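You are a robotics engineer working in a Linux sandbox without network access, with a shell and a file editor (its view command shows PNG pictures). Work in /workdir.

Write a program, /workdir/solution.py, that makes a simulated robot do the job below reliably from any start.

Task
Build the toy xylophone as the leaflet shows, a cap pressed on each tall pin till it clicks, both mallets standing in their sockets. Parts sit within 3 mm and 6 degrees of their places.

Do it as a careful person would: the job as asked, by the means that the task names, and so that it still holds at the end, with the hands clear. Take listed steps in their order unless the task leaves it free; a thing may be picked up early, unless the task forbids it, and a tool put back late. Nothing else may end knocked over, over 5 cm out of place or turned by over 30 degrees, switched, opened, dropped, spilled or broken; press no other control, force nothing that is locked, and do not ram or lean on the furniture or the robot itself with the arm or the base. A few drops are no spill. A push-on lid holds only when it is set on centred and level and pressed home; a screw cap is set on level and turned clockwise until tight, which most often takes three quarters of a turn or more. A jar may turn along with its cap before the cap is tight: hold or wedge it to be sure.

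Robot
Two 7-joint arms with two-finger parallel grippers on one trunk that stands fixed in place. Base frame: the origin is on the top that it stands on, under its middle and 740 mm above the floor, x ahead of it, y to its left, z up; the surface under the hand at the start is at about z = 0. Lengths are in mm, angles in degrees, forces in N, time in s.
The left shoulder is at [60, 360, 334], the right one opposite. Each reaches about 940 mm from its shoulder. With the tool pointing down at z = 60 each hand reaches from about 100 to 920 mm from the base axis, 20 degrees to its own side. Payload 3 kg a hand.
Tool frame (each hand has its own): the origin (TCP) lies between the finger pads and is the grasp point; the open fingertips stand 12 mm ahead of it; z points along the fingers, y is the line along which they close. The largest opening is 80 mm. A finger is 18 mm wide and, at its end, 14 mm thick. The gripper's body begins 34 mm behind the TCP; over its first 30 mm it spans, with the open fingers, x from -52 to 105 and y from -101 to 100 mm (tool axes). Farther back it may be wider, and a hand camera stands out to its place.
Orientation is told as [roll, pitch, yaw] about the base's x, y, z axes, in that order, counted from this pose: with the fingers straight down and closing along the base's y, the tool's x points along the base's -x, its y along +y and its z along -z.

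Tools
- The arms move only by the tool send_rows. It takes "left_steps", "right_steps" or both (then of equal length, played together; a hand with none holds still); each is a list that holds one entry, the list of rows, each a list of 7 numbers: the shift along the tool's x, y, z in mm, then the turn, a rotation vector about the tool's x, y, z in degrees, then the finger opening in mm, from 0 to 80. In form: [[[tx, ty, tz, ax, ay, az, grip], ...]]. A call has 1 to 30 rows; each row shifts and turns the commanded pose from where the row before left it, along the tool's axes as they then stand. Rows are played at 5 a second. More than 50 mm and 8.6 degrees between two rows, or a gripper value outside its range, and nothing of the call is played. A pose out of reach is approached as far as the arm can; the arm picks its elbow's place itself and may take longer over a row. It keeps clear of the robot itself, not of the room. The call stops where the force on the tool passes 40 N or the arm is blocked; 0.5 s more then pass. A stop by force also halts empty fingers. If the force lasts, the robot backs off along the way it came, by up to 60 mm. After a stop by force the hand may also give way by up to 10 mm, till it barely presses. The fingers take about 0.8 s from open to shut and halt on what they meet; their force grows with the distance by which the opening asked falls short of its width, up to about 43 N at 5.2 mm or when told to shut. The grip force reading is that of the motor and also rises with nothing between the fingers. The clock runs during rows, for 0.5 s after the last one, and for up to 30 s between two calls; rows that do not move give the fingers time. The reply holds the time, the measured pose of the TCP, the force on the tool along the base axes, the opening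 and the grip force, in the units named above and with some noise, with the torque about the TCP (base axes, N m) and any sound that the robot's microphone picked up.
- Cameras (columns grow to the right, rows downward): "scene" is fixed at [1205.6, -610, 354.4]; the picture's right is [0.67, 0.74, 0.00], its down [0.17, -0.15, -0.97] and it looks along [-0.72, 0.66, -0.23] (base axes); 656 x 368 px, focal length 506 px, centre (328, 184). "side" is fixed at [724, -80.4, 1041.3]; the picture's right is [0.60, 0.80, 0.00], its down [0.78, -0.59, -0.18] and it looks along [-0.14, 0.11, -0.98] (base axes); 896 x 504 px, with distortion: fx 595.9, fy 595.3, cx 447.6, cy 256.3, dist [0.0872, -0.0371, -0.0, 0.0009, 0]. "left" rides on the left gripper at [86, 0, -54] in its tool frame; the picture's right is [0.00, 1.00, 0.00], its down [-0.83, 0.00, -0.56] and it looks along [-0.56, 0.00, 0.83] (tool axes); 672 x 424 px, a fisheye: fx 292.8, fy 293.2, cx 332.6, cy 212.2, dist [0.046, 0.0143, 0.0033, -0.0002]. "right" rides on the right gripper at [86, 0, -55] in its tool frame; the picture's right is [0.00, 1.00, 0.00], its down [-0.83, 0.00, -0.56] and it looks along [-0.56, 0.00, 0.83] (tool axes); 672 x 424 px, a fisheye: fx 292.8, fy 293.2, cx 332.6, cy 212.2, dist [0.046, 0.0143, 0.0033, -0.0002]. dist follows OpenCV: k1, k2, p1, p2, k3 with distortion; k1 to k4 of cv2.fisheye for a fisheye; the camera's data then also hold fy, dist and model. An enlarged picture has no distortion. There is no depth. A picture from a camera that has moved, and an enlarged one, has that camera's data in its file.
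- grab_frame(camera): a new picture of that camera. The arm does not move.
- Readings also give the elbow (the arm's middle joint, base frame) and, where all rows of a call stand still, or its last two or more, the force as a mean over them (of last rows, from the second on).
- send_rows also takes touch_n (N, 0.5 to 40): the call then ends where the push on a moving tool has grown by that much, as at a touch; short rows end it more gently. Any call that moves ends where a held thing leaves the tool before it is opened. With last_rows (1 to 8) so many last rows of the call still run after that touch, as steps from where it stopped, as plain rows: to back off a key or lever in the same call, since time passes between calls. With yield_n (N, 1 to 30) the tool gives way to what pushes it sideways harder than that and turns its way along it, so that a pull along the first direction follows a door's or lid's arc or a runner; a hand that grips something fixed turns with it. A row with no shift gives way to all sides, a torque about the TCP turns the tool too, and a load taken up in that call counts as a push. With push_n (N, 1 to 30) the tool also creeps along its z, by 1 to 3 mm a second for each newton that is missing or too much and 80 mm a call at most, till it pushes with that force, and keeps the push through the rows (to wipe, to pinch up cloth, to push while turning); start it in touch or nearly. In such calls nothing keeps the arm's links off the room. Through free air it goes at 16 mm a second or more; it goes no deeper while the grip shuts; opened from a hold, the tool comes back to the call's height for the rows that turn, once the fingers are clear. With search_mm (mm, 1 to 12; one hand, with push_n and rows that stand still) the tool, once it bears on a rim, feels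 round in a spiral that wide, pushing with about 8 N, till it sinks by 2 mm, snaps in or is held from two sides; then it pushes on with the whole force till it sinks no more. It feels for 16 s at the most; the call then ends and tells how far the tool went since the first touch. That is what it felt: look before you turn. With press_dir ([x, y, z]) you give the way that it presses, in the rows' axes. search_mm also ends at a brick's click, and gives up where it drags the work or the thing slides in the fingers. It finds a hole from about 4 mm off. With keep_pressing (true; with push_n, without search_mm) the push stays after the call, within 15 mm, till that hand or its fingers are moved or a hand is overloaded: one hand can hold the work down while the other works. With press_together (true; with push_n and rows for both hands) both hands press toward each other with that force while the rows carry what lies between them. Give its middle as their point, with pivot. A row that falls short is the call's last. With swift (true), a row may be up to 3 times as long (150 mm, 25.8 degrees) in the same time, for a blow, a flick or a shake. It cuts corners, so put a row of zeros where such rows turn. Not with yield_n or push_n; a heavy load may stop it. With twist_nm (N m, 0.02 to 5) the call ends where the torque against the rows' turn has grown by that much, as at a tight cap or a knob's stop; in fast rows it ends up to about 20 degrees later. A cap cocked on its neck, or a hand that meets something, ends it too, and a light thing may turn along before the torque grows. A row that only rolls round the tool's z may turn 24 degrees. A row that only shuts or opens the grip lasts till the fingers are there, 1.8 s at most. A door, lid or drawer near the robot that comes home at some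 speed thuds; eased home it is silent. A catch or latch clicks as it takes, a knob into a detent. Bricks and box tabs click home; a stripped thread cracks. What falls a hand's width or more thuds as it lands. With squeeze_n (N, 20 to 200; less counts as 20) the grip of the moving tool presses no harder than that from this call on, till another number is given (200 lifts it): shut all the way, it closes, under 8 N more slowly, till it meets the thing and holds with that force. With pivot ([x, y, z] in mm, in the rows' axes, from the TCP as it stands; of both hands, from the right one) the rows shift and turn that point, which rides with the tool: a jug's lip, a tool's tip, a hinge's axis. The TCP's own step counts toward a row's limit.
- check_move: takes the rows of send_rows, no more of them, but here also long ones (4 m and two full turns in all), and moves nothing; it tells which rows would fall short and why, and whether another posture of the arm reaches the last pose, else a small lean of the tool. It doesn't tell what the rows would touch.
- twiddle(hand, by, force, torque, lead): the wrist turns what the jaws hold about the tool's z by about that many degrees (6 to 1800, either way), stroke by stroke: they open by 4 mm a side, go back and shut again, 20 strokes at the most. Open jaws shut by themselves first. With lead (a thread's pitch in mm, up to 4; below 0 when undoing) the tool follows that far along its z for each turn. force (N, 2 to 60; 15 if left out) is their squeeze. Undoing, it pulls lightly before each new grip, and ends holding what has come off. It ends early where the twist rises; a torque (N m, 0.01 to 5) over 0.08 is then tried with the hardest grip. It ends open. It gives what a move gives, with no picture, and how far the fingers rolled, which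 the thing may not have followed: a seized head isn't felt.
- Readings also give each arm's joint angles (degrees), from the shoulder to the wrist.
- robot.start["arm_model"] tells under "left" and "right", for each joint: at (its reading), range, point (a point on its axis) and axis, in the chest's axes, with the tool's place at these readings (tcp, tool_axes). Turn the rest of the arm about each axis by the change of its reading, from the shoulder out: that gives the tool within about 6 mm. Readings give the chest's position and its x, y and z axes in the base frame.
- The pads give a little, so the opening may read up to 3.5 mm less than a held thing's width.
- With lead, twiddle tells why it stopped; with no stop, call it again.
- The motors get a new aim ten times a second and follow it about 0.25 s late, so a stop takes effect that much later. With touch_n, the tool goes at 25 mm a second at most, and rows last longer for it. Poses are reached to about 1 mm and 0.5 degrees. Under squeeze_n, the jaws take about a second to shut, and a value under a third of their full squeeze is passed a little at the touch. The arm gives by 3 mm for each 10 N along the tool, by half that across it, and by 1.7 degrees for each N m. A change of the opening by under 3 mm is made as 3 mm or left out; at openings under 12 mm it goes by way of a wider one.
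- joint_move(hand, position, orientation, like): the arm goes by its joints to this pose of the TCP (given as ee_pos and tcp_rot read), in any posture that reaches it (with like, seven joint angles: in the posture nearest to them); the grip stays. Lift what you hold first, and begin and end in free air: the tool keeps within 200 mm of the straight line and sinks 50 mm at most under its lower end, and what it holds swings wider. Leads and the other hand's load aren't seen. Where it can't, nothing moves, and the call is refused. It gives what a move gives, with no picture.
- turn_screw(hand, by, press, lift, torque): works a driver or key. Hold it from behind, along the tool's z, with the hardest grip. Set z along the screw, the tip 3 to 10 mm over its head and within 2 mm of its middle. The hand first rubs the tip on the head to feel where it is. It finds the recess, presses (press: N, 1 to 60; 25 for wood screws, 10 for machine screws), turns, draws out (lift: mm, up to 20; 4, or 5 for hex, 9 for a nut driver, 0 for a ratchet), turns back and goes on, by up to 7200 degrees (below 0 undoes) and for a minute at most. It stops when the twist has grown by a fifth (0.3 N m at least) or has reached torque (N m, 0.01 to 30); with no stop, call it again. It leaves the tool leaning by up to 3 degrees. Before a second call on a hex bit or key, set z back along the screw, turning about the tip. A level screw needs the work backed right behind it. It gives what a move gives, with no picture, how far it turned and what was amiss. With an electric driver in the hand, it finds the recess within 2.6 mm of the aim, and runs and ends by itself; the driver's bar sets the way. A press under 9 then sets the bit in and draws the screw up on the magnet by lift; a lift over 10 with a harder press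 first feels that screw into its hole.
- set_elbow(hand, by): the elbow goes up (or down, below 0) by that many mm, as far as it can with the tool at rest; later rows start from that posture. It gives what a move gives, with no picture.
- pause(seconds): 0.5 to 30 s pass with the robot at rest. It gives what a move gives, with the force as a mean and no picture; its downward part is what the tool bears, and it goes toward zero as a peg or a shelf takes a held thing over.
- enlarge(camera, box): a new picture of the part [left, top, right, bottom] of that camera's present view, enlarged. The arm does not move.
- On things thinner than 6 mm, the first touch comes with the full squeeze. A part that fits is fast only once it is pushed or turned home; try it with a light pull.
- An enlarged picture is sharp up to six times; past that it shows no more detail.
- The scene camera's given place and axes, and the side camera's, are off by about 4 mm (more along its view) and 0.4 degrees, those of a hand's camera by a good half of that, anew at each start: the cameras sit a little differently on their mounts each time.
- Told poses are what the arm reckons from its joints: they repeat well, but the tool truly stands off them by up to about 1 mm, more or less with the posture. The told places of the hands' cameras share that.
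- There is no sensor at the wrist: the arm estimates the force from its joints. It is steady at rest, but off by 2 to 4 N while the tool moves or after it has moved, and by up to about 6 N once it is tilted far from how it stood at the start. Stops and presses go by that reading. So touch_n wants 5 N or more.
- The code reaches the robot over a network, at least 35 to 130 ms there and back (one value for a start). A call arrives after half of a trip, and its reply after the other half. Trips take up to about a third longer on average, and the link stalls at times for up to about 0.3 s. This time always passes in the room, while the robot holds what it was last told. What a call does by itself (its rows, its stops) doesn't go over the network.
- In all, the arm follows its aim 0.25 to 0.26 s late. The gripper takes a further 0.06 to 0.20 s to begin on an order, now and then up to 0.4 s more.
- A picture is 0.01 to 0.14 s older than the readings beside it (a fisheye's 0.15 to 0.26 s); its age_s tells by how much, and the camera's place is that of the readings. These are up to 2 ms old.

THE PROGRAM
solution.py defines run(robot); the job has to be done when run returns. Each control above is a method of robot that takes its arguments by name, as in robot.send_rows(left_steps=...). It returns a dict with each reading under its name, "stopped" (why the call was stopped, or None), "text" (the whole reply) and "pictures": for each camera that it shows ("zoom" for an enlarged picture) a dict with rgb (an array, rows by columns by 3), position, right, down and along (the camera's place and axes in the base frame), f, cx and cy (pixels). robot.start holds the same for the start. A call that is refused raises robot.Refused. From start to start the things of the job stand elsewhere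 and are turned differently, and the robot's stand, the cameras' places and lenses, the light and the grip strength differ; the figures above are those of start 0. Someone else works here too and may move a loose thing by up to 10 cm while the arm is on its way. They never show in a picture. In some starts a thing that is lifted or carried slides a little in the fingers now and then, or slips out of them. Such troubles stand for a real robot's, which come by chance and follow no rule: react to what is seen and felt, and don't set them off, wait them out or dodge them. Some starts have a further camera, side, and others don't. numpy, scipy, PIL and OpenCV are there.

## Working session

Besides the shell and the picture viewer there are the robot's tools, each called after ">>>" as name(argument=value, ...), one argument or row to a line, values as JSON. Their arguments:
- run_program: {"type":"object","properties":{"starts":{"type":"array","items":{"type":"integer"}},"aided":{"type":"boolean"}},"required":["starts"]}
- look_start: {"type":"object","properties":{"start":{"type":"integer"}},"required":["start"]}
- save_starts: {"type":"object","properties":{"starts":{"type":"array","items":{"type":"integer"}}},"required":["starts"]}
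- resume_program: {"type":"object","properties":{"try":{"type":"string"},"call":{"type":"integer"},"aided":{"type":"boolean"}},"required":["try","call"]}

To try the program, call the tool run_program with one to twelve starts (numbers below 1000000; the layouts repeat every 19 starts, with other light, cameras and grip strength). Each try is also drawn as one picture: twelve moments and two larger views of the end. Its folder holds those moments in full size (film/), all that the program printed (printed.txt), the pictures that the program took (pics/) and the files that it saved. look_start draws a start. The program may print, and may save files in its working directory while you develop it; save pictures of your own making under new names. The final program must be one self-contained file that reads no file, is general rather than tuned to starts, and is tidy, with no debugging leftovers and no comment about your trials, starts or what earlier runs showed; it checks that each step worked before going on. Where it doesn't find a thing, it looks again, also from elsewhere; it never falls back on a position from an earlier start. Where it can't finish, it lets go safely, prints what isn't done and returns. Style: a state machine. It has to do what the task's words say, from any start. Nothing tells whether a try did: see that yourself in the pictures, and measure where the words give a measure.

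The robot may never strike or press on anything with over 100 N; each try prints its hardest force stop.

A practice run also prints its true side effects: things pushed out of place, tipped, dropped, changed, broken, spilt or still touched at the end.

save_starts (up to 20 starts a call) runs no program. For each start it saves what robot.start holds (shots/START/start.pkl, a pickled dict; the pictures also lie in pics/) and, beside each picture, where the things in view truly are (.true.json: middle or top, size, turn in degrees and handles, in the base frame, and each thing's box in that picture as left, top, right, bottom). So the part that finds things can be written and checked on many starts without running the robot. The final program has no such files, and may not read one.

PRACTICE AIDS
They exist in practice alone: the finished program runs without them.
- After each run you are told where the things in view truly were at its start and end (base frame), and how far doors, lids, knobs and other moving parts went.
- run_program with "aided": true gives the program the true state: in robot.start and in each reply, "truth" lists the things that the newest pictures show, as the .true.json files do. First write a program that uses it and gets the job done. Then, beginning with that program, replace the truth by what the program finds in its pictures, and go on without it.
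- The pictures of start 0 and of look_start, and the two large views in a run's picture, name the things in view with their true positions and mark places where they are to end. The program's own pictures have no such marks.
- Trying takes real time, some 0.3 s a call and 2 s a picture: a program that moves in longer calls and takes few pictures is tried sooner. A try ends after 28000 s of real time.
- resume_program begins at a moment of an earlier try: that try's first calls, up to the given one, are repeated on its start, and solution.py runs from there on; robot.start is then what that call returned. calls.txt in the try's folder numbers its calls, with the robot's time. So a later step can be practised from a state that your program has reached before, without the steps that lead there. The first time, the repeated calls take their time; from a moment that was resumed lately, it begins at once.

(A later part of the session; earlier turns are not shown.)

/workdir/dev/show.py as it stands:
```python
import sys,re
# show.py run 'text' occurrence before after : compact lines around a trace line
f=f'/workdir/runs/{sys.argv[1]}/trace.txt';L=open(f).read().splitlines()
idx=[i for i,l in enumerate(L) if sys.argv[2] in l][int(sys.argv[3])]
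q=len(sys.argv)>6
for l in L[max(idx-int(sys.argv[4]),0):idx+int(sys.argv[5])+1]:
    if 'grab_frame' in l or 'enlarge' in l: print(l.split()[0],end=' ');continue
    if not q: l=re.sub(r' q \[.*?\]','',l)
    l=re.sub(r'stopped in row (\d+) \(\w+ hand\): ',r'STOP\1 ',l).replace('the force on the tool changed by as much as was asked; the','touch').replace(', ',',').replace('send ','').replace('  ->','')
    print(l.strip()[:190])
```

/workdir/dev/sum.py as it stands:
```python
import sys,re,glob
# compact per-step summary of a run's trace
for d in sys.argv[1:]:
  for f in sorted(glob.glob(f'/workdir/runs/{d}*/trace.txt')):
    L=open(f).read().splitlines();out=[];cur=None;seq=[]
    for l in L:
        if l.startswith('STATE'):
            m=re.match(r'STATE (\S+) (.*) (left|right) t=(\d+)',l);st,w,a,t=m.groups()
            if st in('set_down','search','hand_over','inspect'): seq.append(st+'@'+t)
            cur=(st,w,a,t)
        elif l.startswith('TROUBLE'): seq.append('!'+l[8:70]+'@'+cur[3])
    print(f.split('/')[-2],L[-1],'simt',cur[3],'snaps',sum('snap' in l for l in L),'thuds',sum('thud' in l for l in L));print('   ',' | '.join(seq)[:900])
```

>>> run_program(
  starts=[42,43,44,50,55,45,46,54,56,47,48,49],
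)

```text
start 42: the program ran to its end; ended at 860 s after 752 calls; force stops 0; side effects: none; picture: runs/022_start42/film.png
truly, at the start (base frame, mm): xylophone frame middle [514.0, -225.0, 26.0], turned -58.0 degrees; red xylophone bar middle [450.0, 140.0, 5.0], turned -90.0 degrees; orange xylophone bar middle [450.0, 100.0, 5.0], turned -90.0 degrees; yellow xylophone bar middle [460.0, 60.0, 5.0], turned -90.0 degrees; green xylophone bar middle [460.0, 20.0, 5.0], turned -90.0 degrees; teal xylophone bar middle [633.0, 233.0, 5.0], turned -103.0 degrees; blue xylophone bar middle [605.0, 180.0, 5.0], turned -90.0 degrees; purple xylophone bar middle [605.0, 140.0, 5.0], turned -90.0 degrees; pink xylophone bar middle [585.0, 100.0, 5.0], turned -90.0 degrees; xylophone mallet middle [451.0, 180.0, 10.0], turned -90.0 degrees; xylophone mallet middle [438.0, 242.0, 10.0], turned -74.0 degrees; pin cap middle [556.0, -16.0, 8.0], turned 120.0 degrees; pin cap middle [676.0, -13.0, 8.0], turned 82.0 degrees; pin cap middle [607.0, -10.0, 8.0], turned 6.0 degrees; pin cap middle [589.0, 40.0, 8.0], turned -87.0 degrees; pin cap middle [662.0, 101.0, 8.0], turned -93.0 degrees
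truly, at the end (base frame, mm): xylophone frame middle [506.0, -224.0, 26.0], turned -57.0 degrees; red xylophone bar middle [436.0, -115.0, 35.0], turned 123.0 degrees; orange xylophone bar middle [456.0, -146.0, 35.0], turned -57.0 degrees; yellow xylophone bar middle [476.0, -177.0, 35.0], turned -57.0 degrees; green xylophone bar middle [496.0, -208.0, 35.0], turned -57.0 degrees; teal xylophone bar middle [517.0, -240.0, 35.0], turned 123.0 degrees; blue xylophone bar middle [536.0, -271.0, 35.0], turned -57.0 degrees; purple xylophone bar middle [557.0, -301.0, 35.0], turned -57.0 degrees; pink xylophone bar middle [577.0, -333.0, 35.0], turned -57.0 degrees; xylophone mallet middle [637.0, -294.0, 86.0], turned -16.0 degrees; xylophone mallet middle [613.0, -256.0, 86.0], turned 3.0 degrees; pin cap middle [470.0, -93.0, 49.0], turned 131.0 degrees; pin cap middle [507.0, -158.0, 49.0], turned 71.0 degrees; pin cap middle [488.0, -125.0, 49.0], turned 10.0 degrees; pin cap middle [544.0, -221.0, 49.0], turned -94.0 degrees; pin cap middle [601.0, -317.0, 49.0], turned -124.0 degrees
Trouble: the yellow bar is not between the fingers
Trouble: the yellow bar is not where it was
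Trouble: a finger touched something beside the cap
Trouble: the mallet is not where it was

start 43: the program ran to its end; ended at 853 s after 760 calls; force stops 0; side effects: none; picture: runs/022_start43/film.png
truly, at the start (base frame, mm): xylophone frame middle [540.0, -90.0, 26.0], turned 90.0 degrees; red xylophone bar middle [450.0, 240.0, 5.0], turned -90.0 degrees; orange xylophone bar middle [450.0, 200.0, 5.0], turned -90.0 degrees; yellow xylophone bar middle [460.0, 160.0, 5.0], turned -90.0 degrees; green xylophone bar middle [469.0, 119.0, 5.0], turned -91.0 degrees; teal xylophone bar middle [615.0, 329.0, 5.0], turned -82.0 degrees; blue xylophone bar middle [605.0, 280.0, 5.0], turned -90.0 degrees; purple xylophone bar middle [605.0, 240.0, 5.0], turned -90.0 degrees; pink xylophone bar middle [585.0, 200.0, 5.0], turned -90.0 degrees; xylophone mallet middle [451.0, 280.0, 10.0], turned -90.0 degrees; xylophone mallet middle [461.0, 341.0, 10.0], turned -85.0 degrees; pin cap middle [665.0, 168.0, 8.0], turned -89.0 degrees; pin cap middle [617.0, 120.0, 8.0], turned 166.0 degrees; pin cap middle [572.0, 118.0, 8.0], turned -65.0 degrees; pin cap middle [664.0, 54.0, 8.0], turned -26.0 degrees; pin cap middle [670.0, 203.0, 8.0], turned -84.0 degrees
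truly, at the end (base frame, mm): xylophone frame middle [537.0, -87.0, 26.0], turned 90.0 degrees; red xylophone bar middle [538.0, -217.0, 35.0], turned -89.0 degrees; orange xylophone bar middle [538.0, -180.0, 35.0], turned -89.0 degrees; yellow xylophone bar middle [537.0, -143.0, 35.0], turned -89.0 degrees; green xylophone bar middle [537.0, -106.0, 35.0], turned -89.0 degrees; teal xylophone bar middle [537.0, -69.0, 35.0], turned -90.0 degrees; blue xylophone bar middle [537.0, -32.0, 35.0], turned -90.0 degrees; purple xylophone bar middle [537.0, 5.0, 35.0], turned -90.0 degrees; pink xylophone bar middle [537.0, 42.0, 35.0], turned -90.0 degrees; xylophone mallet middle [463.0, 43.0, 86.0], turned 45.0 degrees; xylophone mallet middle [465.0, -3.0, 86.0], turned 45.0 degrees; pin cap middle [506.0, 5.0, 49.0], turned -103.0 degrees; pin cap middle [503.0, -69.0, 49.0], turned 152.0 degrees; pin cap middle [501.0, -106.0, 49.0], turned -81.0 degrees; pin cap middle [496.0, -217.0, 49.0], turned -53.0 degrees; pin cap middle [507.0, 42.0, 49.0], turned -114.0 degrees

start 44: the program ran to its end; ended at 1058 s after 917 calls; force stops 0; side effects: none; picture: runs/022_start44/film.png
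truly, at the start (base frame, mm): xylophone frame middle [553.0, -129.0, 26.0], turned -59.0 degrees; red xylophone bar middle [450.0, 240.0, 5.0], turned -90.0 degrees; orange xylophone bar middle [450.0, 200.0, 5.0], turned -90.0 degrees; yellow xylophone bar middle [460.0, 160.0, 5.0], turned -90.0 degrees; green xylophone bar middle [460.0, 120.0, 5.0], turned -90.0 degrees; teal xylophone bar middle [603.0, 322.0, 5.0], turned -93.0 degrees; blue xylophone bar middle [602.0, 278.0, 5.0], turned -90.0 degrees; purple xylophone bar middle [605.0, 240.0, 5.0], turned -90.0 degrees; pink xylophone bar middle [585.0, 200.0, 5.0], turned -90.0 degrees; xylophone mallet middle [451.0, 280.0, 10.0], turned -90.0 degrees; xylophone mallet middle [437.0, 342.0, 10.0], turned -81.0 degrees; pin cap middle [637.0, 117.0, 8.0], turned -76.0 degrees; pin cap middle [673.0, 119.0, 8.0], turned -36.0 degrees; pin cap middle [560.0, 78.0, 8.0], turned -158.0 degrees; pin cap middle [625.0, 154.0, 8.0], turned 100.0 degrees; pin cap middle [653.0, 74.0, 8.0], turned 146.0 degrees
truly, at the end (base frame, mm): xylophone frame middle [553.0, -129.0, 26.0], turned -60.0 degrees; red xylophone bar middle [488.0, -16.0, 35.0], turned -60.0 degrees; orange xylophone bar middle [506.0, -49.0, 35.0], turned -60.0 degrees; yellow xylophone bar middle [525.0, -80.0, 35.0], turned 121.0 degrees; green xylophone bar middle [543.0, -112.0, 35.0], turned -60.0 degrees; teal xylophone bar middle [563.0, -145.0, 35.0], turned 120.0 degrees; blue xylophone bar middle [581.0, -177.0, 35.0], turned 121.0 degrees; purple xylophone bar middle [599.0, -209.0, 35.0], turned -59.0 degrees; pink xylophone bar middle [618.0, -240.0, 35.0], turned -60.0 degrees; xylophone mallet middle [681.0, -204.0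, 86.0], turned -15.0 degrees; xylophone mallet middle [658.0, -165.0, 86.0], turned 15.0 degrees; pin cap middle [608.0, -160.0, 49.0], turned 120.0 degrees; pin cap middle [626.0, -193.0, 49.0], turned 173.0 degrees; pin cap middle [523.0, 4.0, 49.0], turned -153.0 degrees; pin cap middle [574.0, -95.0, 49.0], turned 83.0 degrees; pin cap middle [591.0, -128.0, 49.0], turned 129.0 degrees
Trouble: the green bar is not between the fingers
Trouble: a finger touched something beside the purple bar
Trouble: the pink bar is no longer in the right hand
Trouble: the cap is no longer in the left hand

start 50: the program ran to its end; ended at 687 s after 626 calls; force stops 0; side effects: xylo cap5 is still touched; picture: runs/022_start50/film.png
truly, at the start (base frame, mm): xylophone frame middle [537.0, -140.0, 26.0], turned 40.0 degrees; red xylophone bar middle [450.0, 240.0, 5.0], turned -90.0 degrees; orange xylophone bar middle [450.0, 200.0, 5.0], turned -90.0 degrees; yellow xylophone bar middle [460.0, 160.0, 5.0], turned -90.0 degrees; green xylophone bar middle [434.0, 116.0, 5.0], turned -89.0 degrees; teal xylophone bar middle [610.0, 343.0, 5.0], turned -79.0 degrees; blue xylophone bar middle [632.0, 286.0, 5.0], turned -84.0 degrees; purple xylophone bar middle [605.0, 240.0, 5.0], turned -90.0 degrees; pink xylophone bar middle [597.0, 197.0, 5.0], turned -89.0 degrees; xylophone mallet middle [451.0, 280.0, 10.0], turned -90.0 degrees; xylophone mallet middle [417.0, 348.0, 10.0], turned -72.0 degrees; pin cap middle [660.0, 54.0, 8.0], turned 137.0 degrees; pin cap middle [571.0, 121.0, 8.0], turned 104.0 degrees; pin cap middle [583.0, 59.0, 8.0], turned 5.0 degrees; pin cap middle [675.0, 134.0, 8.0], turned 148.0 degrees; pin cap middle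 [601.0, 155.0, 8.0], turned -80.0 degrees
truly, at the end (base frame, mm): xylophone frame middle [537.0, -140.0, 26.0], turned 40.0 degrees; red xylophone bar middle [437.0, -223.0, 35.0], turned -141.0 degrees; orange xylophone bar middle [465.0, -199.0, 35.0], turned -140.0 degrees; yellow xylophone bar middle [494.0, -175.0, 35.0], turned -140.0 degrees; green xylophone bar middle [522.0, -151.0, 35.0], turned -139.0 degrees; teal xylophone bar middle [550.0, -128.0, 35.0], turned -140.0 degrees; blue xylophone bar middle [579.0, -104.0, 35.0], turned -140.0 degrees; purple xylophone bar middle [607.0, -80.0, 35.0], turned -140.0 degrees; pink xylophone bar middle [635.0, -57.0, 35.0], turned -140.0 degrees; xylophone mallet middle [451.0, 280.0, 10.0], turned -90.0 degrees; xylophone mallet middle [417.0, 348.0, 10.0], turned -72.0 degrees; pin cap middle [470.0, -147.0, 49.0], turned 107.0 degrees; pin cap middle [499.0, -124.0, 49.0], turned 83.0 degrees; pin cap middle [411.0, -191.0, 49.0], turned -15.0 degrees; pin cap middle [588.0, -57.0, 49.0], turned 127.0 degrees; pin cap middle [378.0, 618.0, 442.0], turned 31.0 degrees
Trouble: the yellow bar is not between the fingers
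Trouble: the cap is no longer in the left hand
Trouble: the cap and its seat do not keep still
Trouble: there is no place to set the cap down
Trouble: there is no place to set the cap down
Trouble: there is no place to set the cap down
Trouble: there is no place to set the cap down
Trouble: there is no place to set the cap down
Trouble: there is no place to set the cap down
Trouble: there is no place to set the cap down
Trouble: there is no place to set the cap down
Trouble: there is no place to set the cap down
Trouble: there is no place to set the cap down
Not done: a cap on the pink bar's tall pin
Not done: a mallet in socket 1
Not done: a mallet in socket 2

start 55: the program ran to its end; ended at 843 s after 765 calls; force stops 0; side effects: none; picture: runs/022_start55/film.png
truly, at the start (base frame, mm): xylophone frame middle [525.0, -109.0, 26.0], turned 8.0 degrees; red xylophone bar middle [450.0, 240.0, 5.0], turned -90.0 degrees; orange xylophone bar middle [450.0, 200.0, 5.0], turned -90.0 degrees; yellow xylophone bar middle [460.0, 160.0, 5.0], turned -90.0 degrees; green xylophone bar middle [460.0, 120.0, 5.0], turned -90.0 degrees; teal xylophone bar middle [635.0, 334.0, 5.0], turned -94.0 degrees; blue xylophone bar middle [644.0, 287.0, 5.0], turned -93.0 degrees; purple xylophone bar middle [605.0, 240.0, 5.0], turned -90.0 degrees; pink xylophone bar middle [585.0, 200.0, 5.0], turned -90.0 degrees; xylophone mallet middle [451.0, 280.0, 10.0], turned -90.0 degrees; xylophone mallet middle [461.0, 335.0, 10.0], turned -88.0 degrees; pin cap middle [575.0, 129.0, 8.0], turned -116.0 degrees; pin cap middle [551.0, 170.0, 8.0], turned -87.0 degrees; pin cap middle [658.0, 51.0, 8.0], turned -11.0 degrees; pin cap middle [607.0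, 168.0, 8.0], turned -106.0 degrees; pin cap middle [571.0, 81.0, 8.0], turned -27.0 degrees
truly, at the end (base frame, mm): xylophone frame middle [525.0, -110.0, 26.0], turned 8.0 degrees; red xylophone bar middle [397.0, -129.0, 35.0], turned -172.0 degrees; orange xylophone bar middle [433.0, -123.0, 35.0], turned -172.0 degrees; yellow xylophone bar middle [470.0, -118.0, 35.0], turned -172.0 degrees; green xylophone bar middle [507.0, -113.0, 35.0], turned -172.0 degrees; teal xylophone bar middle [544.0, -107.0, 35.0], turned -171.0 degrees; blue xylophone bar middle [580.0, -101.0, 35.0], turned -172.0 degrees; purple xylophone bar middle [616.0, -96.0, 35.0], turned -172.0 degrees; pink xylophone bar middle [653.0, -91.0, 35.0], turned -171.0 degrees; xylophone mallet middle [598.0, -26.0, 86.0], turned 17.0 degrees; xylophone mallet middle [643.0, -20.0, 86.0], turned 23.0 degrees; pin cap middle [501.0, -77.0, 49.0], turned -138.0 degrees; pin cap middle [575.0, -70.0, 49.0], turned -108.0 degrees; pin cap middle [391.0, -88.0, 49.0], turned -32.0 degrees; pin cap middle [649.0, -62.0, 49.0], turned -127.0 degrees; pin cap middle [465.0, -82.0, 49.0], turned -50.0 degrees

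start 45: the program ran to its end; ended at 870 s after 950 calls; force stops 0; side effects: none; picture: runs/022_start45/film.png
truly, at the start (base frame, mm): xylophone frame middle [457.0, -69.0, 26.0], turned 134.0 degrees; red xylophone bar middle [148.0, 134.0, 5.0], turned -45.0 degrees; orange xylophone bar middle [177.0, 106.0, 5.0], turned -45.0 degrees; yellow xylophone bar middle [212.0, 85.0, 5.0], turned -45.0 degrees; green xylophone bar middle [247.0, 34.0, 5.0], turned -32.0 degrees; teal xylophone bar middle [206.0, 333.0, 5.0], turned -41.0 degrees; blue xylophone bar middle [262.0, 312.0, 5.0], turned -50.0 degrees; purple xylophone bar middle [258.0, 244.0, 5.0], turned -45.0 degrees; pink xylophone bar middle [272.0, 202.0, 5.0], turned -45.0 degrees; xylophone mallet middle [121.0, 163.0, 10.0], turned -45.0 degrees; xylophone mallet middle [68.0, 196.0, 10.0], turned -49.0 degrees; pin cap middle [390.0, 218.0, 8.0], turned 108.0 degrees; pin cap middle [370.0, 129.0, 8.0], turned 167.0 degrees; pin cap middle [335.0, 152.0, 8.0], turned -59.0 degrees; pin cap middle [347.0, 195.0, 8.0], turned -180.0 degrees; pin cap middle [419.0, 144.0, 8.0], turned 146.0 degrees
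truly, at the end (base frame, mm): xylophone frame middle [457.0, -71.0, 26.0], turned 134.0 degrees; red xylophone bar middle [547.0, -163.0, 35.0], turned -46.0 degrees; orange xylophone bar middle [521.0, -137.0, 35.0], turned -45.0 degrees; yellow xylophone bar middle [495.0, -111.0, 35.0], turned -46.0 degrees; green xylophone bar middle [469.0, -84.0, 35.0], turned -46.0 degrees; teal xylophone bar middle [443.0, -58.0, 35.0], turned 133.0 degrees; blue xylophone bar middle [418.0, -31.0, 35.0], turned -46.0 degrees; purple xylophone bar middle [392.0, -4.0, 35.0], turned -46.0 degrees; pink xylophone bar middle [367.0, 22.0, 35.0], turned -46.0 degrees; xylophone mallet middle [345.0, -60.0, 86.0], turned 133.0 degrees; xylophone mallet middle [315.0, -28.0, 86.0], turned 139.0 degrees; pin cap middle [395.0, -53.0, 49.0], turned 93.0 degrees; pin cap middle [517.0, -193.0, 49.0], turned 128.0 degrees; pin cap middle [444.0, -109.0, 49.0], turned -115.0 degrees; pin cap middle [419.0, -81.0, 49.0], turned 155.0 degrees; pin cap middle [493.0, -165.0, 49.0], turned 125.0 degrees

start 46: the program ran to its end; ended at 1090 s after 882 calls; force stops 0; side effects: none; picture: runs/022_start46/film.png
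truly, at the start (base frame, mm): xylophone frame middle [499.0, -52.0, 26.0], turned 138.0 degrees; red xylophone bar middle [149.0, 134.0, 5.0], turned -45.0 degrees; orange xylophone bar middle [177.0, 106.0, 5.0], turned -45.0 degrees; yellow xylophone bar middle [214.0, 88.0, 5.0], turned -46.0 degrees; green xylophone bar middle [233.0, 37.0, 5.0], turned -41.0 degrees; teal xylophone bar middle [313.0, 313.0, 5.0], turned 48.0 degrees; blue xylophone bar middle [230.0, 272.0, 5.0], turned -45.0 degrees; purple xylophone bar middle [258.0, 244.0, 5.0], turned -45.0 degrees; pink xylophone bar middle [292.0, 208.0, 5.0], turned -46.0 degrees; xylophone mallet middle [121.0, 163.0, 10.0], turned -45.0 degrees; xylophone mallet middle [69.0, 189.0, 10.0], turned -44.0 degrees; pin cap middle [409.0, 126.0, 8.0], turned 29.0 degrees; pin cap middle [410.0, 188.0, 8.0], turned 137.0 degrees; pin cap middle [339.0, 110.0, 8.0], turned 84.0 degrees; pin cap middle [444.0, 160.0, 8.0], turned -159.0 degrees; pin cap middle [378.0, 210.0, 8.0], turned 145.0 degrees
truly, at the end (base frame, mm): xylophone frame middle [498.0, -52.0, 26.0], turned 138.0 degrees; red xylophone bar middle [595.0, -138.0, 35.0], turned -42.0 degrees; orange xylophone bar middle [567.0, -114.0, 35.0], turned -42.0 degrees; yellow xylophone bar middle [539.0, -89.0, 35.0], turned -42.0 degrees; green xylophone bar middle [513.0, -64.0, 35.0], turned -42.0 degrees; teal xylophone bar middle [484.0, -40.0, 35.0], turned -42.0 degrees; blue xylophone bar middle [457.0, -15.0, 35.0], turned -42.0 degrees; purple xylophone bar middle [429.0, 9.0, 35.0], turned -41.0 degrees; pink xylophone bar middle [402.0, 34.0, 35.0], turned -41.0 degrees; xylophone mallet middle [387.0, -50.0, 86.0], turned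 138.0 degrees; xylophone mallet middle [353.0, -20.0, 86.0], turned 138.0 degrees; pin cap middle [568.0, -169.0, 49.0], turned 10.0 degrees; pin cap middle [515.0, -117.0, 49.0], turned 115.0 degrees; pin cap middle [462.0, -65.0, 49.0], turned 42.0 degrees; pin cap middle [541.0, -143.0, 49.0], turned 161.0 degrees; pin cap middle [409.0, -14.0, 49.0], turned 144.0 degrees
Trouble: a finger touched something beside the orange bar
Trouble: a finger touched something beside the orange bar
Trouble: the yellow bar is not where it was
Trouble: the yellow bar is no longer in the left hand

start 54: the program ran to its end; ended at 904 s after 836 calls; force stops 0; side effects: none; picture: runs/022_start54/film.png
truly, at the start (base frame, mm): xylophone frame middle [476.0, -55.0, 26.0], turned 133.0 degrees; red xylophone bar middle [149.0, 134.0, 5.0], turned -45.0 degrees; orange xylophone bar middle [177.0, 106.0, 5.0], turned -45.0 degrees; yellow xylophone bar middle [212.0, 85.0, 5.0], turned -45.0 degrees; green xylophone bar middle [249.0, 53.0, 5.0], turned -44.0 degrees; teal xylophone bar middle [216.0, 326.0, 5.0], turned -41.0 degrees; blue xylophone bar middle [230.0, 272.0, 5.0], turned -45.0 degrees; purple xylophone bar middle [258.0, 244.0, 5.0], turned -45.0 degrees; pink xylophone bar middle [272.0, 201.0, 5.0], turned -45.0 degrees; xylophone mallet middle [121.0, 163.0, 10.0], turned -45.0 degrees; xylophone mallet middle [52.0, 157.0, 10.0], turned -48.0 degrees; pin cap middle [325.0, 166.0, 8.0], turned 131.0 degrees; pin cap middle [354.0, 127.0, 8.0], turned -67.0 degrees; pin cap middle [341.0, 261.0, 8.0], turned 116.0 degrees; pin cap middle [370.0, 178.0, 8.0], turned -9.0 degrees; pin cap middle [411.0, 195.0, 8.0], turned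 87.0 degrees
truly, at the end (base frame, mm): xylophone frame middle [476.0, -54.0, 26.0], turned 132.0 degrees; red xylophone bar middle [563.0, -150.0, 35.0], turned -48.0 degrees; orange xylophone bar middle [539.0, -123.0, 35.0], turned -48.0 degrees; yellow xylophone bar middle [514.0, -96.0, 35.0], turned -48.0 degrees; green xylophone bar middle [488.0, -67.0, 35.0], turned -48.0 degrees; teal xylophone bar middle [464.0, -41.0, 35.0], turned -48.0 degrees; blue xylophone bar middle [438.0, -14.0, 35.0], turned -48.0 degrees; purple xylophone bar middle [414.0, 14.0, 35.0], turned -48.0 degrees; pink xylophone bar middle [389.0, 41.0, 35.0], turned -48.0 degrees; xylophone mallet middle [335.0, -7.0, 86.0], turned 133.0 degrees; xylophone mallet middle [365.0, -40.0, 86.0], turned 132.0 degrees; pin cap middle [438.0, -64.0, 49.0], turned 111.0 degrees; pin cap middle [533.0, -178.0, 49.0], turned -97.0 degrees; pin cap middle [367.0, 21.0, 49.0], turned 94.0 degrees; pin cap middle [462.0, -92.0, 49.0], turned -41.0 degrees; pin cap middle [486.0, -120.0, 49.0], turned 51.0 degrees
Trouble: the cap is not between the fingers

start 56: the program ran to its end; ended at 927 s after 1182 calls; force stops 0; side effects: none; picture: runs/022_start56/film.png
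truly, at the start (base frame, mm): xylophone frame middle [512.0, -41.0, 26.0], turned -174.0 degrees; red xylophone bar middle [149.0, 134.0, 5.0], turned -45.0 degrees; orange xylophone bar middle [177.0, 106.0, 5.0], turned -45.0 degrees; yellow xylophone bar middle [212.0, 85.0, 5.0], turned -45.0 degrees; green xylophone bar middle [240.0, 57.0, 5.0], turned -45.0 degrees; teal xylophone bar middle [224.0, 348.0, 5.0], turned -44.0 degrees; blue xylophone bar middle [234.0, 287.0, 5.0], turned -47.0 degrees; purple xylophone bar middle [258.0, 244.0, 5.0], turned -45.0 degrees; pink xylophone bar middle [272.0, 201.0, 5.0], turned -45.0 degrees; xylophone mallet middle [121.0, 163.0, 10.0], turned -45.0 degrees; xylophone mallet middle [106.0, 238.0, 10.0], turned -38.0 degrees; pin cap middle [352.0, 147.0, 8.0], turned 105.0 degrees; pin cap middle [417.0, 186.0, 8.0], turned -114.0 degrees; pin cap middle [386.0, 106.0, 8.0], turned 150.0 degrees; pin cap middle [330.0, 252.0, 8.0], turned -57.0 degrees; pin cap middle [301.0, 153.0, 8.0], turned -178.0 degrees
truly, at the end (base frame, mm): xylophone frame middle [512.0, -40.0, 26.0], turned -174.0 degrees; red xylophone bar middle [641.0, -27.0, 35.0], turned 6.0 degrees; orange xylophone bar middle [604.0, -30.0, 35.0], turned -175.0 degrees; yellow xylophone bar middle [567.0, -34.0, 35.0], turned -174.0 degrees; green xylophone bar middle [531.0, -38.0, 35.0], turned 6.0 degrees; teal xylophone bar middle [494.0, -42.0, 35.0], turned -173.0 degrees; blue xylophone bar middle [457.0, -47.0, 35.0], turned -174.0 degrees; purple xylophone bar middle [420.0, -51.0, 35.0], turned 6.0 degrees; pink xylophone bar middle [383.0, -54.0, 35.0], turned 6.0 degrees; xylophone mallet middle [435.0, -121.0, 86.0],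 turned 126.0 degrees; xylophone mallet middle [390.0, -126.0, 86.0], turned 141.0 degrees; pin cap middle [497.0, -76.0, 49.0], turned 75.0 degrees; pin cap middle [534.0, -74.0, 49.0], turned -139.0 degrees; pin cap middle [608.0, -69.0, 49.0], turned 97.0 degrees; pin cap middle [386.0, -83.0, 49.0], turned -98.0 degrees; pin cap middle [460.0, -78.0, 49.0], turned 142.0 degrees
Trouble: the yellow bar is not between the fingers
Trouble: the blue bar stands on a pin
Trouble: the cap is not where it was
Trouble: stopped in row 1 (right hand): the arm was blocked (upper arm on something outside); the commanded pose is now the measured one

start 47: the program ran to its end; ended at 965 s after 833 calls; force stops 0; side effects: none; picture: runs/022_start47/film.png
truly, at the start (base frame, mm): xylophone frame middle [542.0, -145.0, 26.0], turned -21.0 degrees; red xylophone bar middle [450.0, 240.0, 5.0], turned -90.0 degrees; orange xylophone bar middle [450.0, 200.0, 5.0], turned -90.0 degrees; yellow xylophone bar middle [464.0, 47.0, 5.0], turned -87.0 degrees; green xylophone bar middle [439.0, 137.0, 5.0], turned -100.0 degrees; teal xylophone bar middle [643.0, 336.0, 5.0], turned -95.0 degrees; blue xylophone bar middle [627.0, 284.0, 5.0], turned -95.0 degrees; purple xylophone bar middle [605.0, 240.0, 5.0], turned -90.0 degrees; pink xylophone bar middle [585.0, 200.0, 5.0], turned -90.0 degrees; xylophone mallet middle [451.0, 280.0, 10.0], turned -90.0 degrees; xylophone mallet middle [477.0, 337.0, 10.0], turned -78.0 degrees; pin cap middle [650.0, 159.0, 8.0], turned -80.0 degrees; pin cap middle [590.0, 140.0, 8.0], turned -90.0 degrees; pin cap middle [585.0, 59.0, 8.0], turned -87.0 degrees; pin cap middle [678.0, 199.0, 8.0], turned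 -101.0 degrees; pin cap middle [615.0, 95.0, 8.0], turned 75.0 degrees
truly, at the end (base frame, mm): xylophone frame middle [542.0, -144.0, 26.0], turned -21.0 degrees; red xylophone bar middle [421.0, -98.0, 35.0], turned 159.0 degrees; orange xylophone bar middle [456.0, -111.0, 35.0], turned 159.0 degrees; yellow xylophone bar middle [490.0, -124.0, 35.0], turned -21.0 degrees; green xylophone bar middle [525.0, -137.0, 35.0], turned 159.0 degrees; teal xylophone bar middle [559.0, -151.0, 35.0], turned 159.0 degrees; blue xylophone bar middle [594.0, -164.0, 35.0], turned 159.0 degrees; purple xylophone bar middle [628.0, -177.0, 35.0], turned 159.0 degrees; pink xylophone bar middle [662.0, -191.0, 35.0], turned -21.0 degrees; xylophone mallet middle [689.0, -124.0, 86.0], turned 23.0 degrees; xylophone mallet middle [647.0, -108.0, 86.0], turned 23.0 degrees; pin cap middle [673.0, -164.0, 49.0], turned -44.0 degrees; pin cap middle [571.0, -120.0, 49.0], turned -109.0 degrees; pin cap middle [436.0, -59.0, 50.0], turned -95.0 degrees; pin cap middle [605.0, -135.0, 49.0], turned -120.0 degrees; pin cap middle [538.0, -104.0, 49.0], turned 71.0 degrees
Trouble: the yellow bar is not between the fingers

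start 48: the program ran to its end; ended at 927 s after 791 calls; force stops 0; side effects: none; picture: runs/022_start48/film.png
truly, at the start (base frame, mm): xylophone frame middle [542.0, -98.0, 26.0], turned 90.0 degrees; red xylophone bar middle [450.0, 240.0, 5.0], turned -90.0 degrees; orange xylophone bar middle [450.0, 200.0, 5.0], turned -90.0 degrees; yellow xylophone bar middle [460.0, 160.0, 5.0], turned -90.0 degrees; green xylophone bar middle [458.0, 107.0, 5.0], turned -83.0 degrees; teal xylophone bar middle [625.0, 340.0, 5.0], turned -97.0 degrees; blue xylophone bar middle [645.0, 286.0, 5.0], turned -89.0 degrees; purple xylophone bar middle [605.0, 240.0, 5.0], turned -90.0 degrees; pink xylophone bar middle [585.0, 200.0, 5.0], turned -90.0 degrees; xylophone mallet middle [451.0, 280.0, 10.0], turned -90.0 degrees; xylophone mallet middle [437.0, 333.0, 10.0], turned -86.0 degrees; pin cap middle [666.0, 118.0, 8.0], turned 171.0 degrees; pin cap middle [555.0, 170.0, 8.0], turned -90.0 degrees; pin cap middle [619.0, 112.0, 8.0], turned -82.0 degrees; pin cap middle [625.0, 170.0, 8.0], turned -90.0 degrees; pin cap middle [556.0, 125.0, 8.0], turned -104.0 degrees
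truly, at the end (base frame, mm): xylophone frame middle [542.0, -98.0, 26.0], turned 90.0 degrees; red xylophone bar middle [542.0, -228.0, 35.0], turned -90.0 degrees; orange xylophone bar middle [542.0, -191.0, 35.0], turned -90.0 degrees; yellow xylophone bar middle [542.0, -154.0, 35.0], turned -90.0 degrees; green xylophone bar middle [542.0, -117.0, 35.0], turned -90.0 degrees; teal xylophone bar middle [542.0, -80.0, 35.0], turned 90.0 degrees; blue xylophone bar middle [541.0, -43.0, 35.0], turned -90.0 degrees; purple xylophone bar middle [542.0, -6.0, 35.0], turned -90.0 degrees; pink xylophone bar middle [542.0, 31.0, 35.0], turned 90.0 degrees; xylophone mallet middle [470.0, -13.0, 86.0], turned 47.0 degrees; xylophone mallet middle [470.0, 32.0, 86.0], turned 45.0 degrees; pin cap middle [512.0, -6.0, 49.0], turned 143.0 degrees; pin cap middle [510.0, -43.0, 49.0], turned -103.0 degrees; pin cap middle [501.0, -228.0, 49.0], turned -120.0 degrees; pin cap middle [513.0, 31.0, 49.0], turned -103.0 degrees; pin cap middle [508.0, -80.0, 49.0], turned -118.0 degrees
Trouble: the pink bar is no longer in the left hand

start 49: the program ran to its end; ended at 755 s after 724 calls; force stops 0; side effects: none; picture: runs/022_start49/film.png
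truly, at the start (base frame, mm): xylophone frame middle [531.0, -202.0, 26.0], turned 10.0 degrees; red xylophone bar middle [450.0, 140.0, 5.0], turned -90.0 degrees; orange xylophone bar middle [450.0, 100.0, 5.0], turned -90.0 degrees; yellow xylophone bar middle [460.0, 60.0, 5.0], turned -90.0 degrees; green xylophone bar middle [454.0, 15.0, 5.0], turned -90.0 degrees; teal xylophone bar middle [657.0, 220.0, 5.0], turned -90.0 degrees; blue xylophone bar middle [605.0, 180.0, 5.0], turned -90.0 degrees; purple xylophone bar middle [605.0, 140.0, 5.0], turned -90.0 degrees; pink xylophone bar middle [585.0, 100.0, 5.0], turned -90.0 degrees; xylophone mallet middle [451.0, 180.0, 10.0], turned -90.0 degrees; xylophone mallet middle [487.0, 240.0, 10.0], turned -94.0 degrees; pin cap middle [654.0, -13.0, 8.0], turned -87.0 degrees; pin cap middle [645.0, 34.0, 8.0], turned -153.0 degrees; pin cap middle [559.0, 38.0, 8.0], turned -68.0 degrees; pin cap middle [603.0, 60.0, 8.0], turned -96.0 degrees; pin cap middle [677.0, 92.0, 8.0], turned -58.0 degrees
truly, at the end (base frame, mm): xylophone frame middle [531.0, -202.0, 26.0], turned 10.0 degrees; red xylophone bar middle [403.0, -224.0, 35.0], turned -169.0 degrees; orange xylophone bar middle [439.0, -218.0, 35.0], turned -170.0 degrees; yellow xylophone bar middle [476.0, -212.0, 35.0], turned -170.0 degrees; green xylophone bar middle [512.0, -204.0, 35.0], turned -170.0 degrees; teal xylophone bar middle [548.0, -198.0, 35.0], turned 10.0 degrees; blue xylophone bar middle [585.0, -192.0, 35.0], turned -169.0 degrees; purple xylophone bar middle [622.0, -186.0, 35.0], turned 10.0 degrees; pink xylophone bar middle [658.0, -179.0, 35.0], turned -170.0 degrees; xylophone mallet middle [602.0, -116.0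, 86.0], turned 130.0 degrees; xylophone mallet middle [646.0, -108.0, 86.0], turned 25.0 degrees; pin cap middle [543.0, -165.0, 49.0], turned -92.0 degrees; pin cap middle [580.0, -160.0, 49.0], turned -163.0 degrees; pin cap middle [470.0, -175.0, 49.0], turned -59.0 degrees; pin cap middle [616.0, -156.0, 49.0], turned -118.0 degrees; pin cap middle [653.0, -150.0, 49.0], turned -73.0 degrees
Trouble: no hand gets at the blue bar
Trouble: a finger touched something beside the purple bar
Trouble: a finger touched something beside the purple bar
```

```bash
cd /workdir && python3 dev/sum.py 022 | cut -c1-420; grep -h -B3 "TROUBLE.*no longer" runs/022_*/trace.txt | cut -c1-110; python3 dev/show.py 022_start50 'TROUBLE' 1 3 62 | cut -c1-170
```

```text
022_start42 END real 1270 cpu 77 done 18 troubles 4 simt 853 snaps 8 thuds 0
    !the yellow bar is not between the fingers@145 | !the yellow bar is not where it was@152 | !a finger touched something beside the cap@642 | hand_over@746 | !the mallet is not where it was@794 | hand_over@811 | inspect@851
022_start43 END real 1238 cpu 69 done 18 troubles 0 simt 846 snaps 8 thuds 0
    search@222 | hand_over@742 | hand_over@804 | inspect@843
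022_start44 END real 1466 cpu 94 done 18 troubles 4 simt 1050 snaps 8 thuds 0
    !the green bar is not between the fingers@187 | !a finger touched something beside the purple bar@332 | set_down@356 | !the pink bar is no longer in the right hand@422 | set_down@765 | !the cap is no longer in the left hand@838 | set_down@868 | hand_over@946 | hand_over@1010 | inspect@1047
022_start45 END real 1300 cpu 78 done 18 troubles 0 simt 863 snaps 8 thuds 0
    set_down@242 | hand_over@713 | set_down@781 | hand_over@815 | inspect@859
022_start46 END real 1509 cpu 89 done 18 troubles 4 simt 1081 snaps 8 thuds 0
    !a finger touched something beside the orange bar@123 | !a finger touched something beside the orange bar@138 | !the yellow bar is not where it was@195 | search@195 | !the yellow bar is no longer in the left hand@228 | set_down@251 | hand_over@922 | set_down@996 | hand_over@1025 | inspect@1076
022_start47 END real 1327 cpu 71 done 18 troubles 1 simt 958 snaps 8 thuds 0
    !the yellow bar is not between the fingers@162 | set_down@776 | hand_over@851 | hand_over@915 | inspect@952
022_start48 END real 1252 cpu 62 done 18 troubles 1 simt 918 snaps 8 thuds 0
    !the pink bar is no longer in the left hand@375 | hand_over@808 | hand_over@875 | inspect@914
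022_start49 END real 1114 cpu 69 done 18 troubles 3 simt 748 snaps 8 thuds 0
    !no hand gets at the blue bar@206 | search@206 | !a finger touched something beside the purple bar@259 | !a finger touched something beside the purple bar@272 | hand_over@654 | hand_over@706 | inspect@745
022_start50 END real 1053 cpu 88 done 15 troubles 13 simt 650 snaps 7 thuds 0
    !the yellow bar is not between the fingers@132 | !the cap is no longer in the left hand@575 | !the cap and its seat do not keep still@639 | set_down@650 | !there is no place to set the cap down@650 | set_down@650 | !there is no place to set the cap down@650 | set_down@650 | !there is no place to set the cap down@650 | set_down@650 | !there is no place to set the cap down@650 | set_down@650 | !there is no place to
022_start54 END real 1281 cpu 76 done 18 troubles 1 simt 897 snaps 8 thuds 0
    !the cap is not between the fingers@598 | hand_over@778 | hand_over@850 | inspect@893
022_start55 END real 1215 cpu 64 done 18 troubles 0 simt 836 snaps 8 thuds 0
    hand_over@726 | hand_over@787 | inspect@828
022_start56 END real 1425 cpu 86 done 18 troubles 4 simt 920 snaps 8 thuds 0
    !the yellow bar is not between the fingers@146 | set_down@250 | !the blue bar stands on a pin@313 | !the cap is not where it was@663 | !stopped in row 1 (right hand): the arm was blocked (upper arm @702 | hand_over@733 | set_down@810 | set_down@843 | hand_over@876 | inspect@916
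  #389 send r 2  -> [574.4, 200.5, 15.8] [-0.1, -10.3, 0.1] w 22.3 F [-1.2, -0.1, 0.2] q [42, 61, 9, 73, -23, 
  #390 send r 3  -> [574.1, 200.4, 30.4] [-0.1, -10.3, 0.1] w 22.3 F [-0.5, 0.3, 0.8] q [42, 59, 9, 74, -23, 4
  #391 send r 3  -> [575.1, 200.1, 86.1] [0.0, -9.8, 0.1] w 0.0 F [-1.1, 0.6, 0.1] q [41, 53, 10, 76, -21, 46,
TROUBLE the pink bar is no longer in the right hand
--
  #751 send l 5 {'touch_n': 7} -> [672.1, 196.6, 15.7] [0.3, 0.2, -30.0] w 28.3 F [0.3, 0.4, 1.3] q [12, 43, 3
  #752 send l 2  -> [671.7, 196.4, 16.4] [0.3, 0.2, -30.0] w 14.9 F [-1.0, 1.1, 0.8] q [12, 43, 3, 106, -4, 31
  #753 send l 3  -> [671.8, 196.1, 30.8] [0.2, 0.2, -30.0] w 0.0 F [-0.1, 0.6, -0.2] q [12, 41, 3, 106, -4, 33
TROUBLE the cap is no longer in the left hand
--
    fit find_in_hand [160.7, 30.5, 75.0] y44.9 t0.2 d [-0.01, 0.07, -0.4] [-0.0, 0.2, 0.2] n146 s0.99 f0.93 b1
STATE seat_bar the yellow bar on its pins left t=228 cpu=28
  #178 send l 12  -> [381.6, 10.3, 81.7] [0.8, 0.0, -133.6] w 0.0 F [-0.3, -0.3, -0.7] q [12, 20, 31, 141, -26
TROUBLE the yellow bar is no longer in the left hand
--
  #323 send l 5 {'touch_n': 7} -> [584.6, 201.3, 15.8] [-0.3, 0.3, 0.0] w 34.9 F [0.0, -2.7, -0.1] q [17, 34, 
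  #324 send l 2  -> [584.6, 201.3, 15.8] [-0.3, 0.3, 0.0] w 22.4 F [0.0, -2.6, 0.0] q [17, 34, 0, 125, 1, 22, 
  #325 send l 3  -> [584.9, 200.8, 30.3] [-0.3, 0.3, 0.0] w 0.0 F [1.6, -0.3, -1.2] q [17, 32, 0, 126, 1, 23, 
TROUBLE the pink bar is no longer in the left hand
--
    fit find_in_hand [600.4, 154.9, 77.3] y104.8 t0.0 d [-0.15, -0.02, 0.01] [-0.0, -0.0, -0.0] n37 s0.41 f0.8
STATE seat_cap a cap on the purple bar's tall pin left t=575 cpu=57
  #541 send l 7  -> [593.6, 43.2, 82.3] [0.1, 0.0, -85.6] w 0.0 F [1.3, 1.5, 1.5] q [27, 33, 4, 111, -4, 36, -
TROUBLE the cap is no longer in the left hand
fit find_in_hand [600.4,154.9,77.3] y104.8 t0.0 d [-0.15,-0.02,0.01] [-0.0,-0.0,-0.0] n37 s0.41 f0.81 b0.38
STATE seat_cap a cap on the purple bar's tall pin left t=575 cpu=57
#541 l 7 [593.6,43.2,82.3] [0.1,0.0,-85.6] w 0.0 F [1.3,1.5,1.5] STOP4 the held thing left the tool; the commanded pose is now the measured one
TROUBLE the cap is no longer in the left hand
STATE recover a cap on the purple bar's tall pin left t=577 cpu=57
#542 l 2 [593.9,42.9,82.4] [0.2,0.0,-85.6] w 50.2 F [0.8,0.9,-0.9]
#543 STATE choose a cap on the purple bar's tall pin left t=579 cpu=57
#545 l 5 [676.3,134.3,100.7] [0.0,0.0,-75.1] w 50.2 F [0.9,0.3,-2.0]
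way left cost 0.4 [676.4,133.5,15.5] y105.0 t0.0 open 28.0 grip [0.0,0.0,8.0] y105.0 t0.0
STATE aim a cap on the purple bar's tall pin left t=581 cpu=57
#546 #548 l 2 [675.7,132.9,100.6] [0.0,0.0,-75.1] w 50.2 F [0.8,0.2,-1.9]
way left cost 0.2 [675.9,133.6,15.5] y105.0 t0.0 open 28.0 grip [0.0,0.0,8.0] y105.0 t0.0
STATE grasp a cap on the purple bar's tall pin left t=583 cpu=58
#549 l 4 [675.6,133.5,43.6] [0.0,0.0,-75.1] w 28.4 F [1.3,1.5,-1.1]
#550 fit grasp [676.1,133.1,7.5] y0.0 t0.0 d [0.21,-0.43,0.0] [0.0,0.0,0.0] n58 s0.86 f0.79 b0.78
#551 l 2 [675.8,133.4,33.1] [0.0,0.0,-74.6] w 28.4 F [-2.3,1.9,-1.7]
#552 l 2 [676.6,133.0,30.9] [0.0,0.0,-75.1] w 28.4 F [-2.1,0.6,0.9]
#553 l 2 [675.8,133.3,30.1] [0.0,0.0,-75.1] w 28.4 F [1.3,0.8,0.4]
#554 l 5 {'touch_n': 7} -> [675.9,133.2,15.1] [0.0,0.0,-75.1] w 28.4 F [-1.4,1.5,0.3]
#555 l 2 [675.9,133.1,15.3] [0.0,0.0,-75.1] w 15.1 F [-1.1,1.5,0.3]
#556 l 3 [675.4,133.1,30.4] [0.0,0.0,-75.1] w 15.1 F [-0.7,1.1,-1.3]
#557 l 3 [675.8,133.1,85.1] [0.0,0.0,-75.1] w 15.1 F [-0.4,2.1,-1.4]
STATE deliver a cap on the purple bar's tall pin left t=592 cpu=58
#558 fit find_in_hand [675.8,133.1,77.3] y104.9 t0.0 d [-0.03,-0.03,0.01] [-0.0,-0.0,0.0] n37 s0.43 f0.81 b0.41
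STATE seat_cap a cap on the purple bar's tall pin left t=592 cpu=58
#560 l 7 [588.0,-58.9,78.5] [0.0,-0.9,-94.8] w 15.1 F [-0.7,0.2,-0.2]
#561 fit find_in_hand [588.9,-58.1,71.3] y85.2 t0.3 d [0.12,-0.05,0.02] [0.0,0.0,0.0] n35 s0.86 f0.97 b0.87
#562 fit track_frame [537.8,-140.5,0.0] y40.3 t0.0 d [0.35,-0.89,0.0] [0.0,0.0,0.3] n617 s0.84 f0.87 b0.79
#563 l 2 [588.3,-58.4,71.8] [0.2,-0.4,-94.8] w 15.1 F [-0.3,0.3,0.9]
#564 l 2 [587.6,-58.2,70.2] [-0.3,-0.2,-94.8] w 15.1 F [1.5,0.6,2.0]
#565 l 2 [588.5,-58.8,68.3] [0.0,-0.9,-94.8] w 15.1 F [1.8,-1.0,-1.6]
#566 l 2 [587.5,-58.1,68.2] [0.0,-0.9,-94.8] w 15.1 F [0.8,-0.7,-0.9]
#567 l 2 [588.5,-58.7,68.1] [0.2,-0.4,-94.8] w 15.1 F [1.1,-0.5,-1.4]
#568 l 2 [587.7,-58.1,68.2] [-0.1,-0.3,-94.4] w 15.1 F [-0.3,1.0,-0.7]
#569 l 5 {'touch_n': 8} -> [588.1,-58.2,57.5] [0.1,-0.6,-95.0] w 15.1 F [-2.4,3.8,3.3]
#570 l 5 {'push_n': 18} -> [588.2,-58.3,57.2] [0.1,-0.7,-94.9] w 15.1 F [-8.3,8.6,17.6]
#571 l 2 [588.1,-58.4,57.2] [0.0,-0.7,-95.0] w 24.1 F [0.0,0.8,0.1]
#572 l 3 [588.4,-59.3,63.5] [0.0,-0.7,-95.0] w 24.1 F [0.6,0.2,-1.5]
#573 l 3 [587.7,-59.1,108.8] [0.0,-0.7,-95.0] w 24.1 F [1.1,0.1,0.4]
STATE check_seat a cap on the purple bar's tall pin left t=608 cpu=59
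#574 fit track_frame [537.3,-140.7,0.0] y40.0 t0.0 d [-0.5,0.25,0.0] [0.0,0.0,-0.3] n811 s0.85 f0.88 b0.83
fit offsets [588.9,-58.0,50.0] y40.0 t0.0 d [0.23,-0.01,1.01] [0.0,0.0,0.0] n36 s0.97 f1.00 b0.98
STATE click_cap a cap on the purple bar's tall pin left t=608 cpu=59
#576 l 2 [589.2,-58.4,113.3] [0.2,-0.3,-94.5] w 0.0 F [-0.8,1.2,-1.7]
#577 l 4 [588.4,-57.4,86.7] [-0.3,0.3,-94.8] w 0.0 F [0.0,0.9,-0.4]
#578 l 2 [588.6,-58.8,84.6] [0.2,0.1,-94.8] w 0.0 F [-0.6,-0.7,2.1]
#579 l 2 [588.9,-57.7,81.5] [-0.4,-0.2,-94.8] w 0.0 F [-1.1,-0.6,0.8]
#580 l 2 [588.8,-57.9,82.8] [0.2,0.1,-94.8] w 0.0 F [1.1,0.4,0.9]
#581 l 6 {'touch_n': 7} -> [589.1,-58.0,69.5] [0.3,0.1,-94.8] w 0.0 F [-0.3,0.9,4.3]
#582 l 21 {'touch_n': 25} -> [589.4,-58.3,68.4] [0.2,0.1,-94.8] w 0.0 F [-0.6,0.7,1.7] STOP12 touch commanded pose now l ['heard: snap']
#583 l 3 [589.2,-57.9,82.7] [0.2,0.1,-94.8] w 0.0 F [0.6,0.9,-0.6]
#584 l 3 [589.1,-58.3,133.1] [0.3,0.1,-94.8] w 0.0 F [-0.8,0.1,0.2]
#585 l 2 [589.0,-58.3,132.9] [0.2,0.1,-94.8] w 50.5 F [-0.9,0.2,0.2]
STATE check_seat a cap on the purple bar's tall pin left t=623 cpu=59
#586 fit track_frame [536.8,-140.4,0.0] y39.9 t0.0 d [-0.14,0.49,0.0] [0.0,0.0,-0.1] n969 s0.88 f0.90 b0.83
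fit offsets [588.6,-57.4,49.2] y39.9 t0.0 d [0.44,0.3,0.25] [0.0,0.0,0.0] n36 s0.97 f1.00 b0.98
STATE choose a cap on the purple bar's tall pin left t=623 cpu=59
#588 l 5 [468.0,24.4,100.9] [-0.2,-0.2,-89.9] w 50.5 F [1.1,1.1,-1.1]
```

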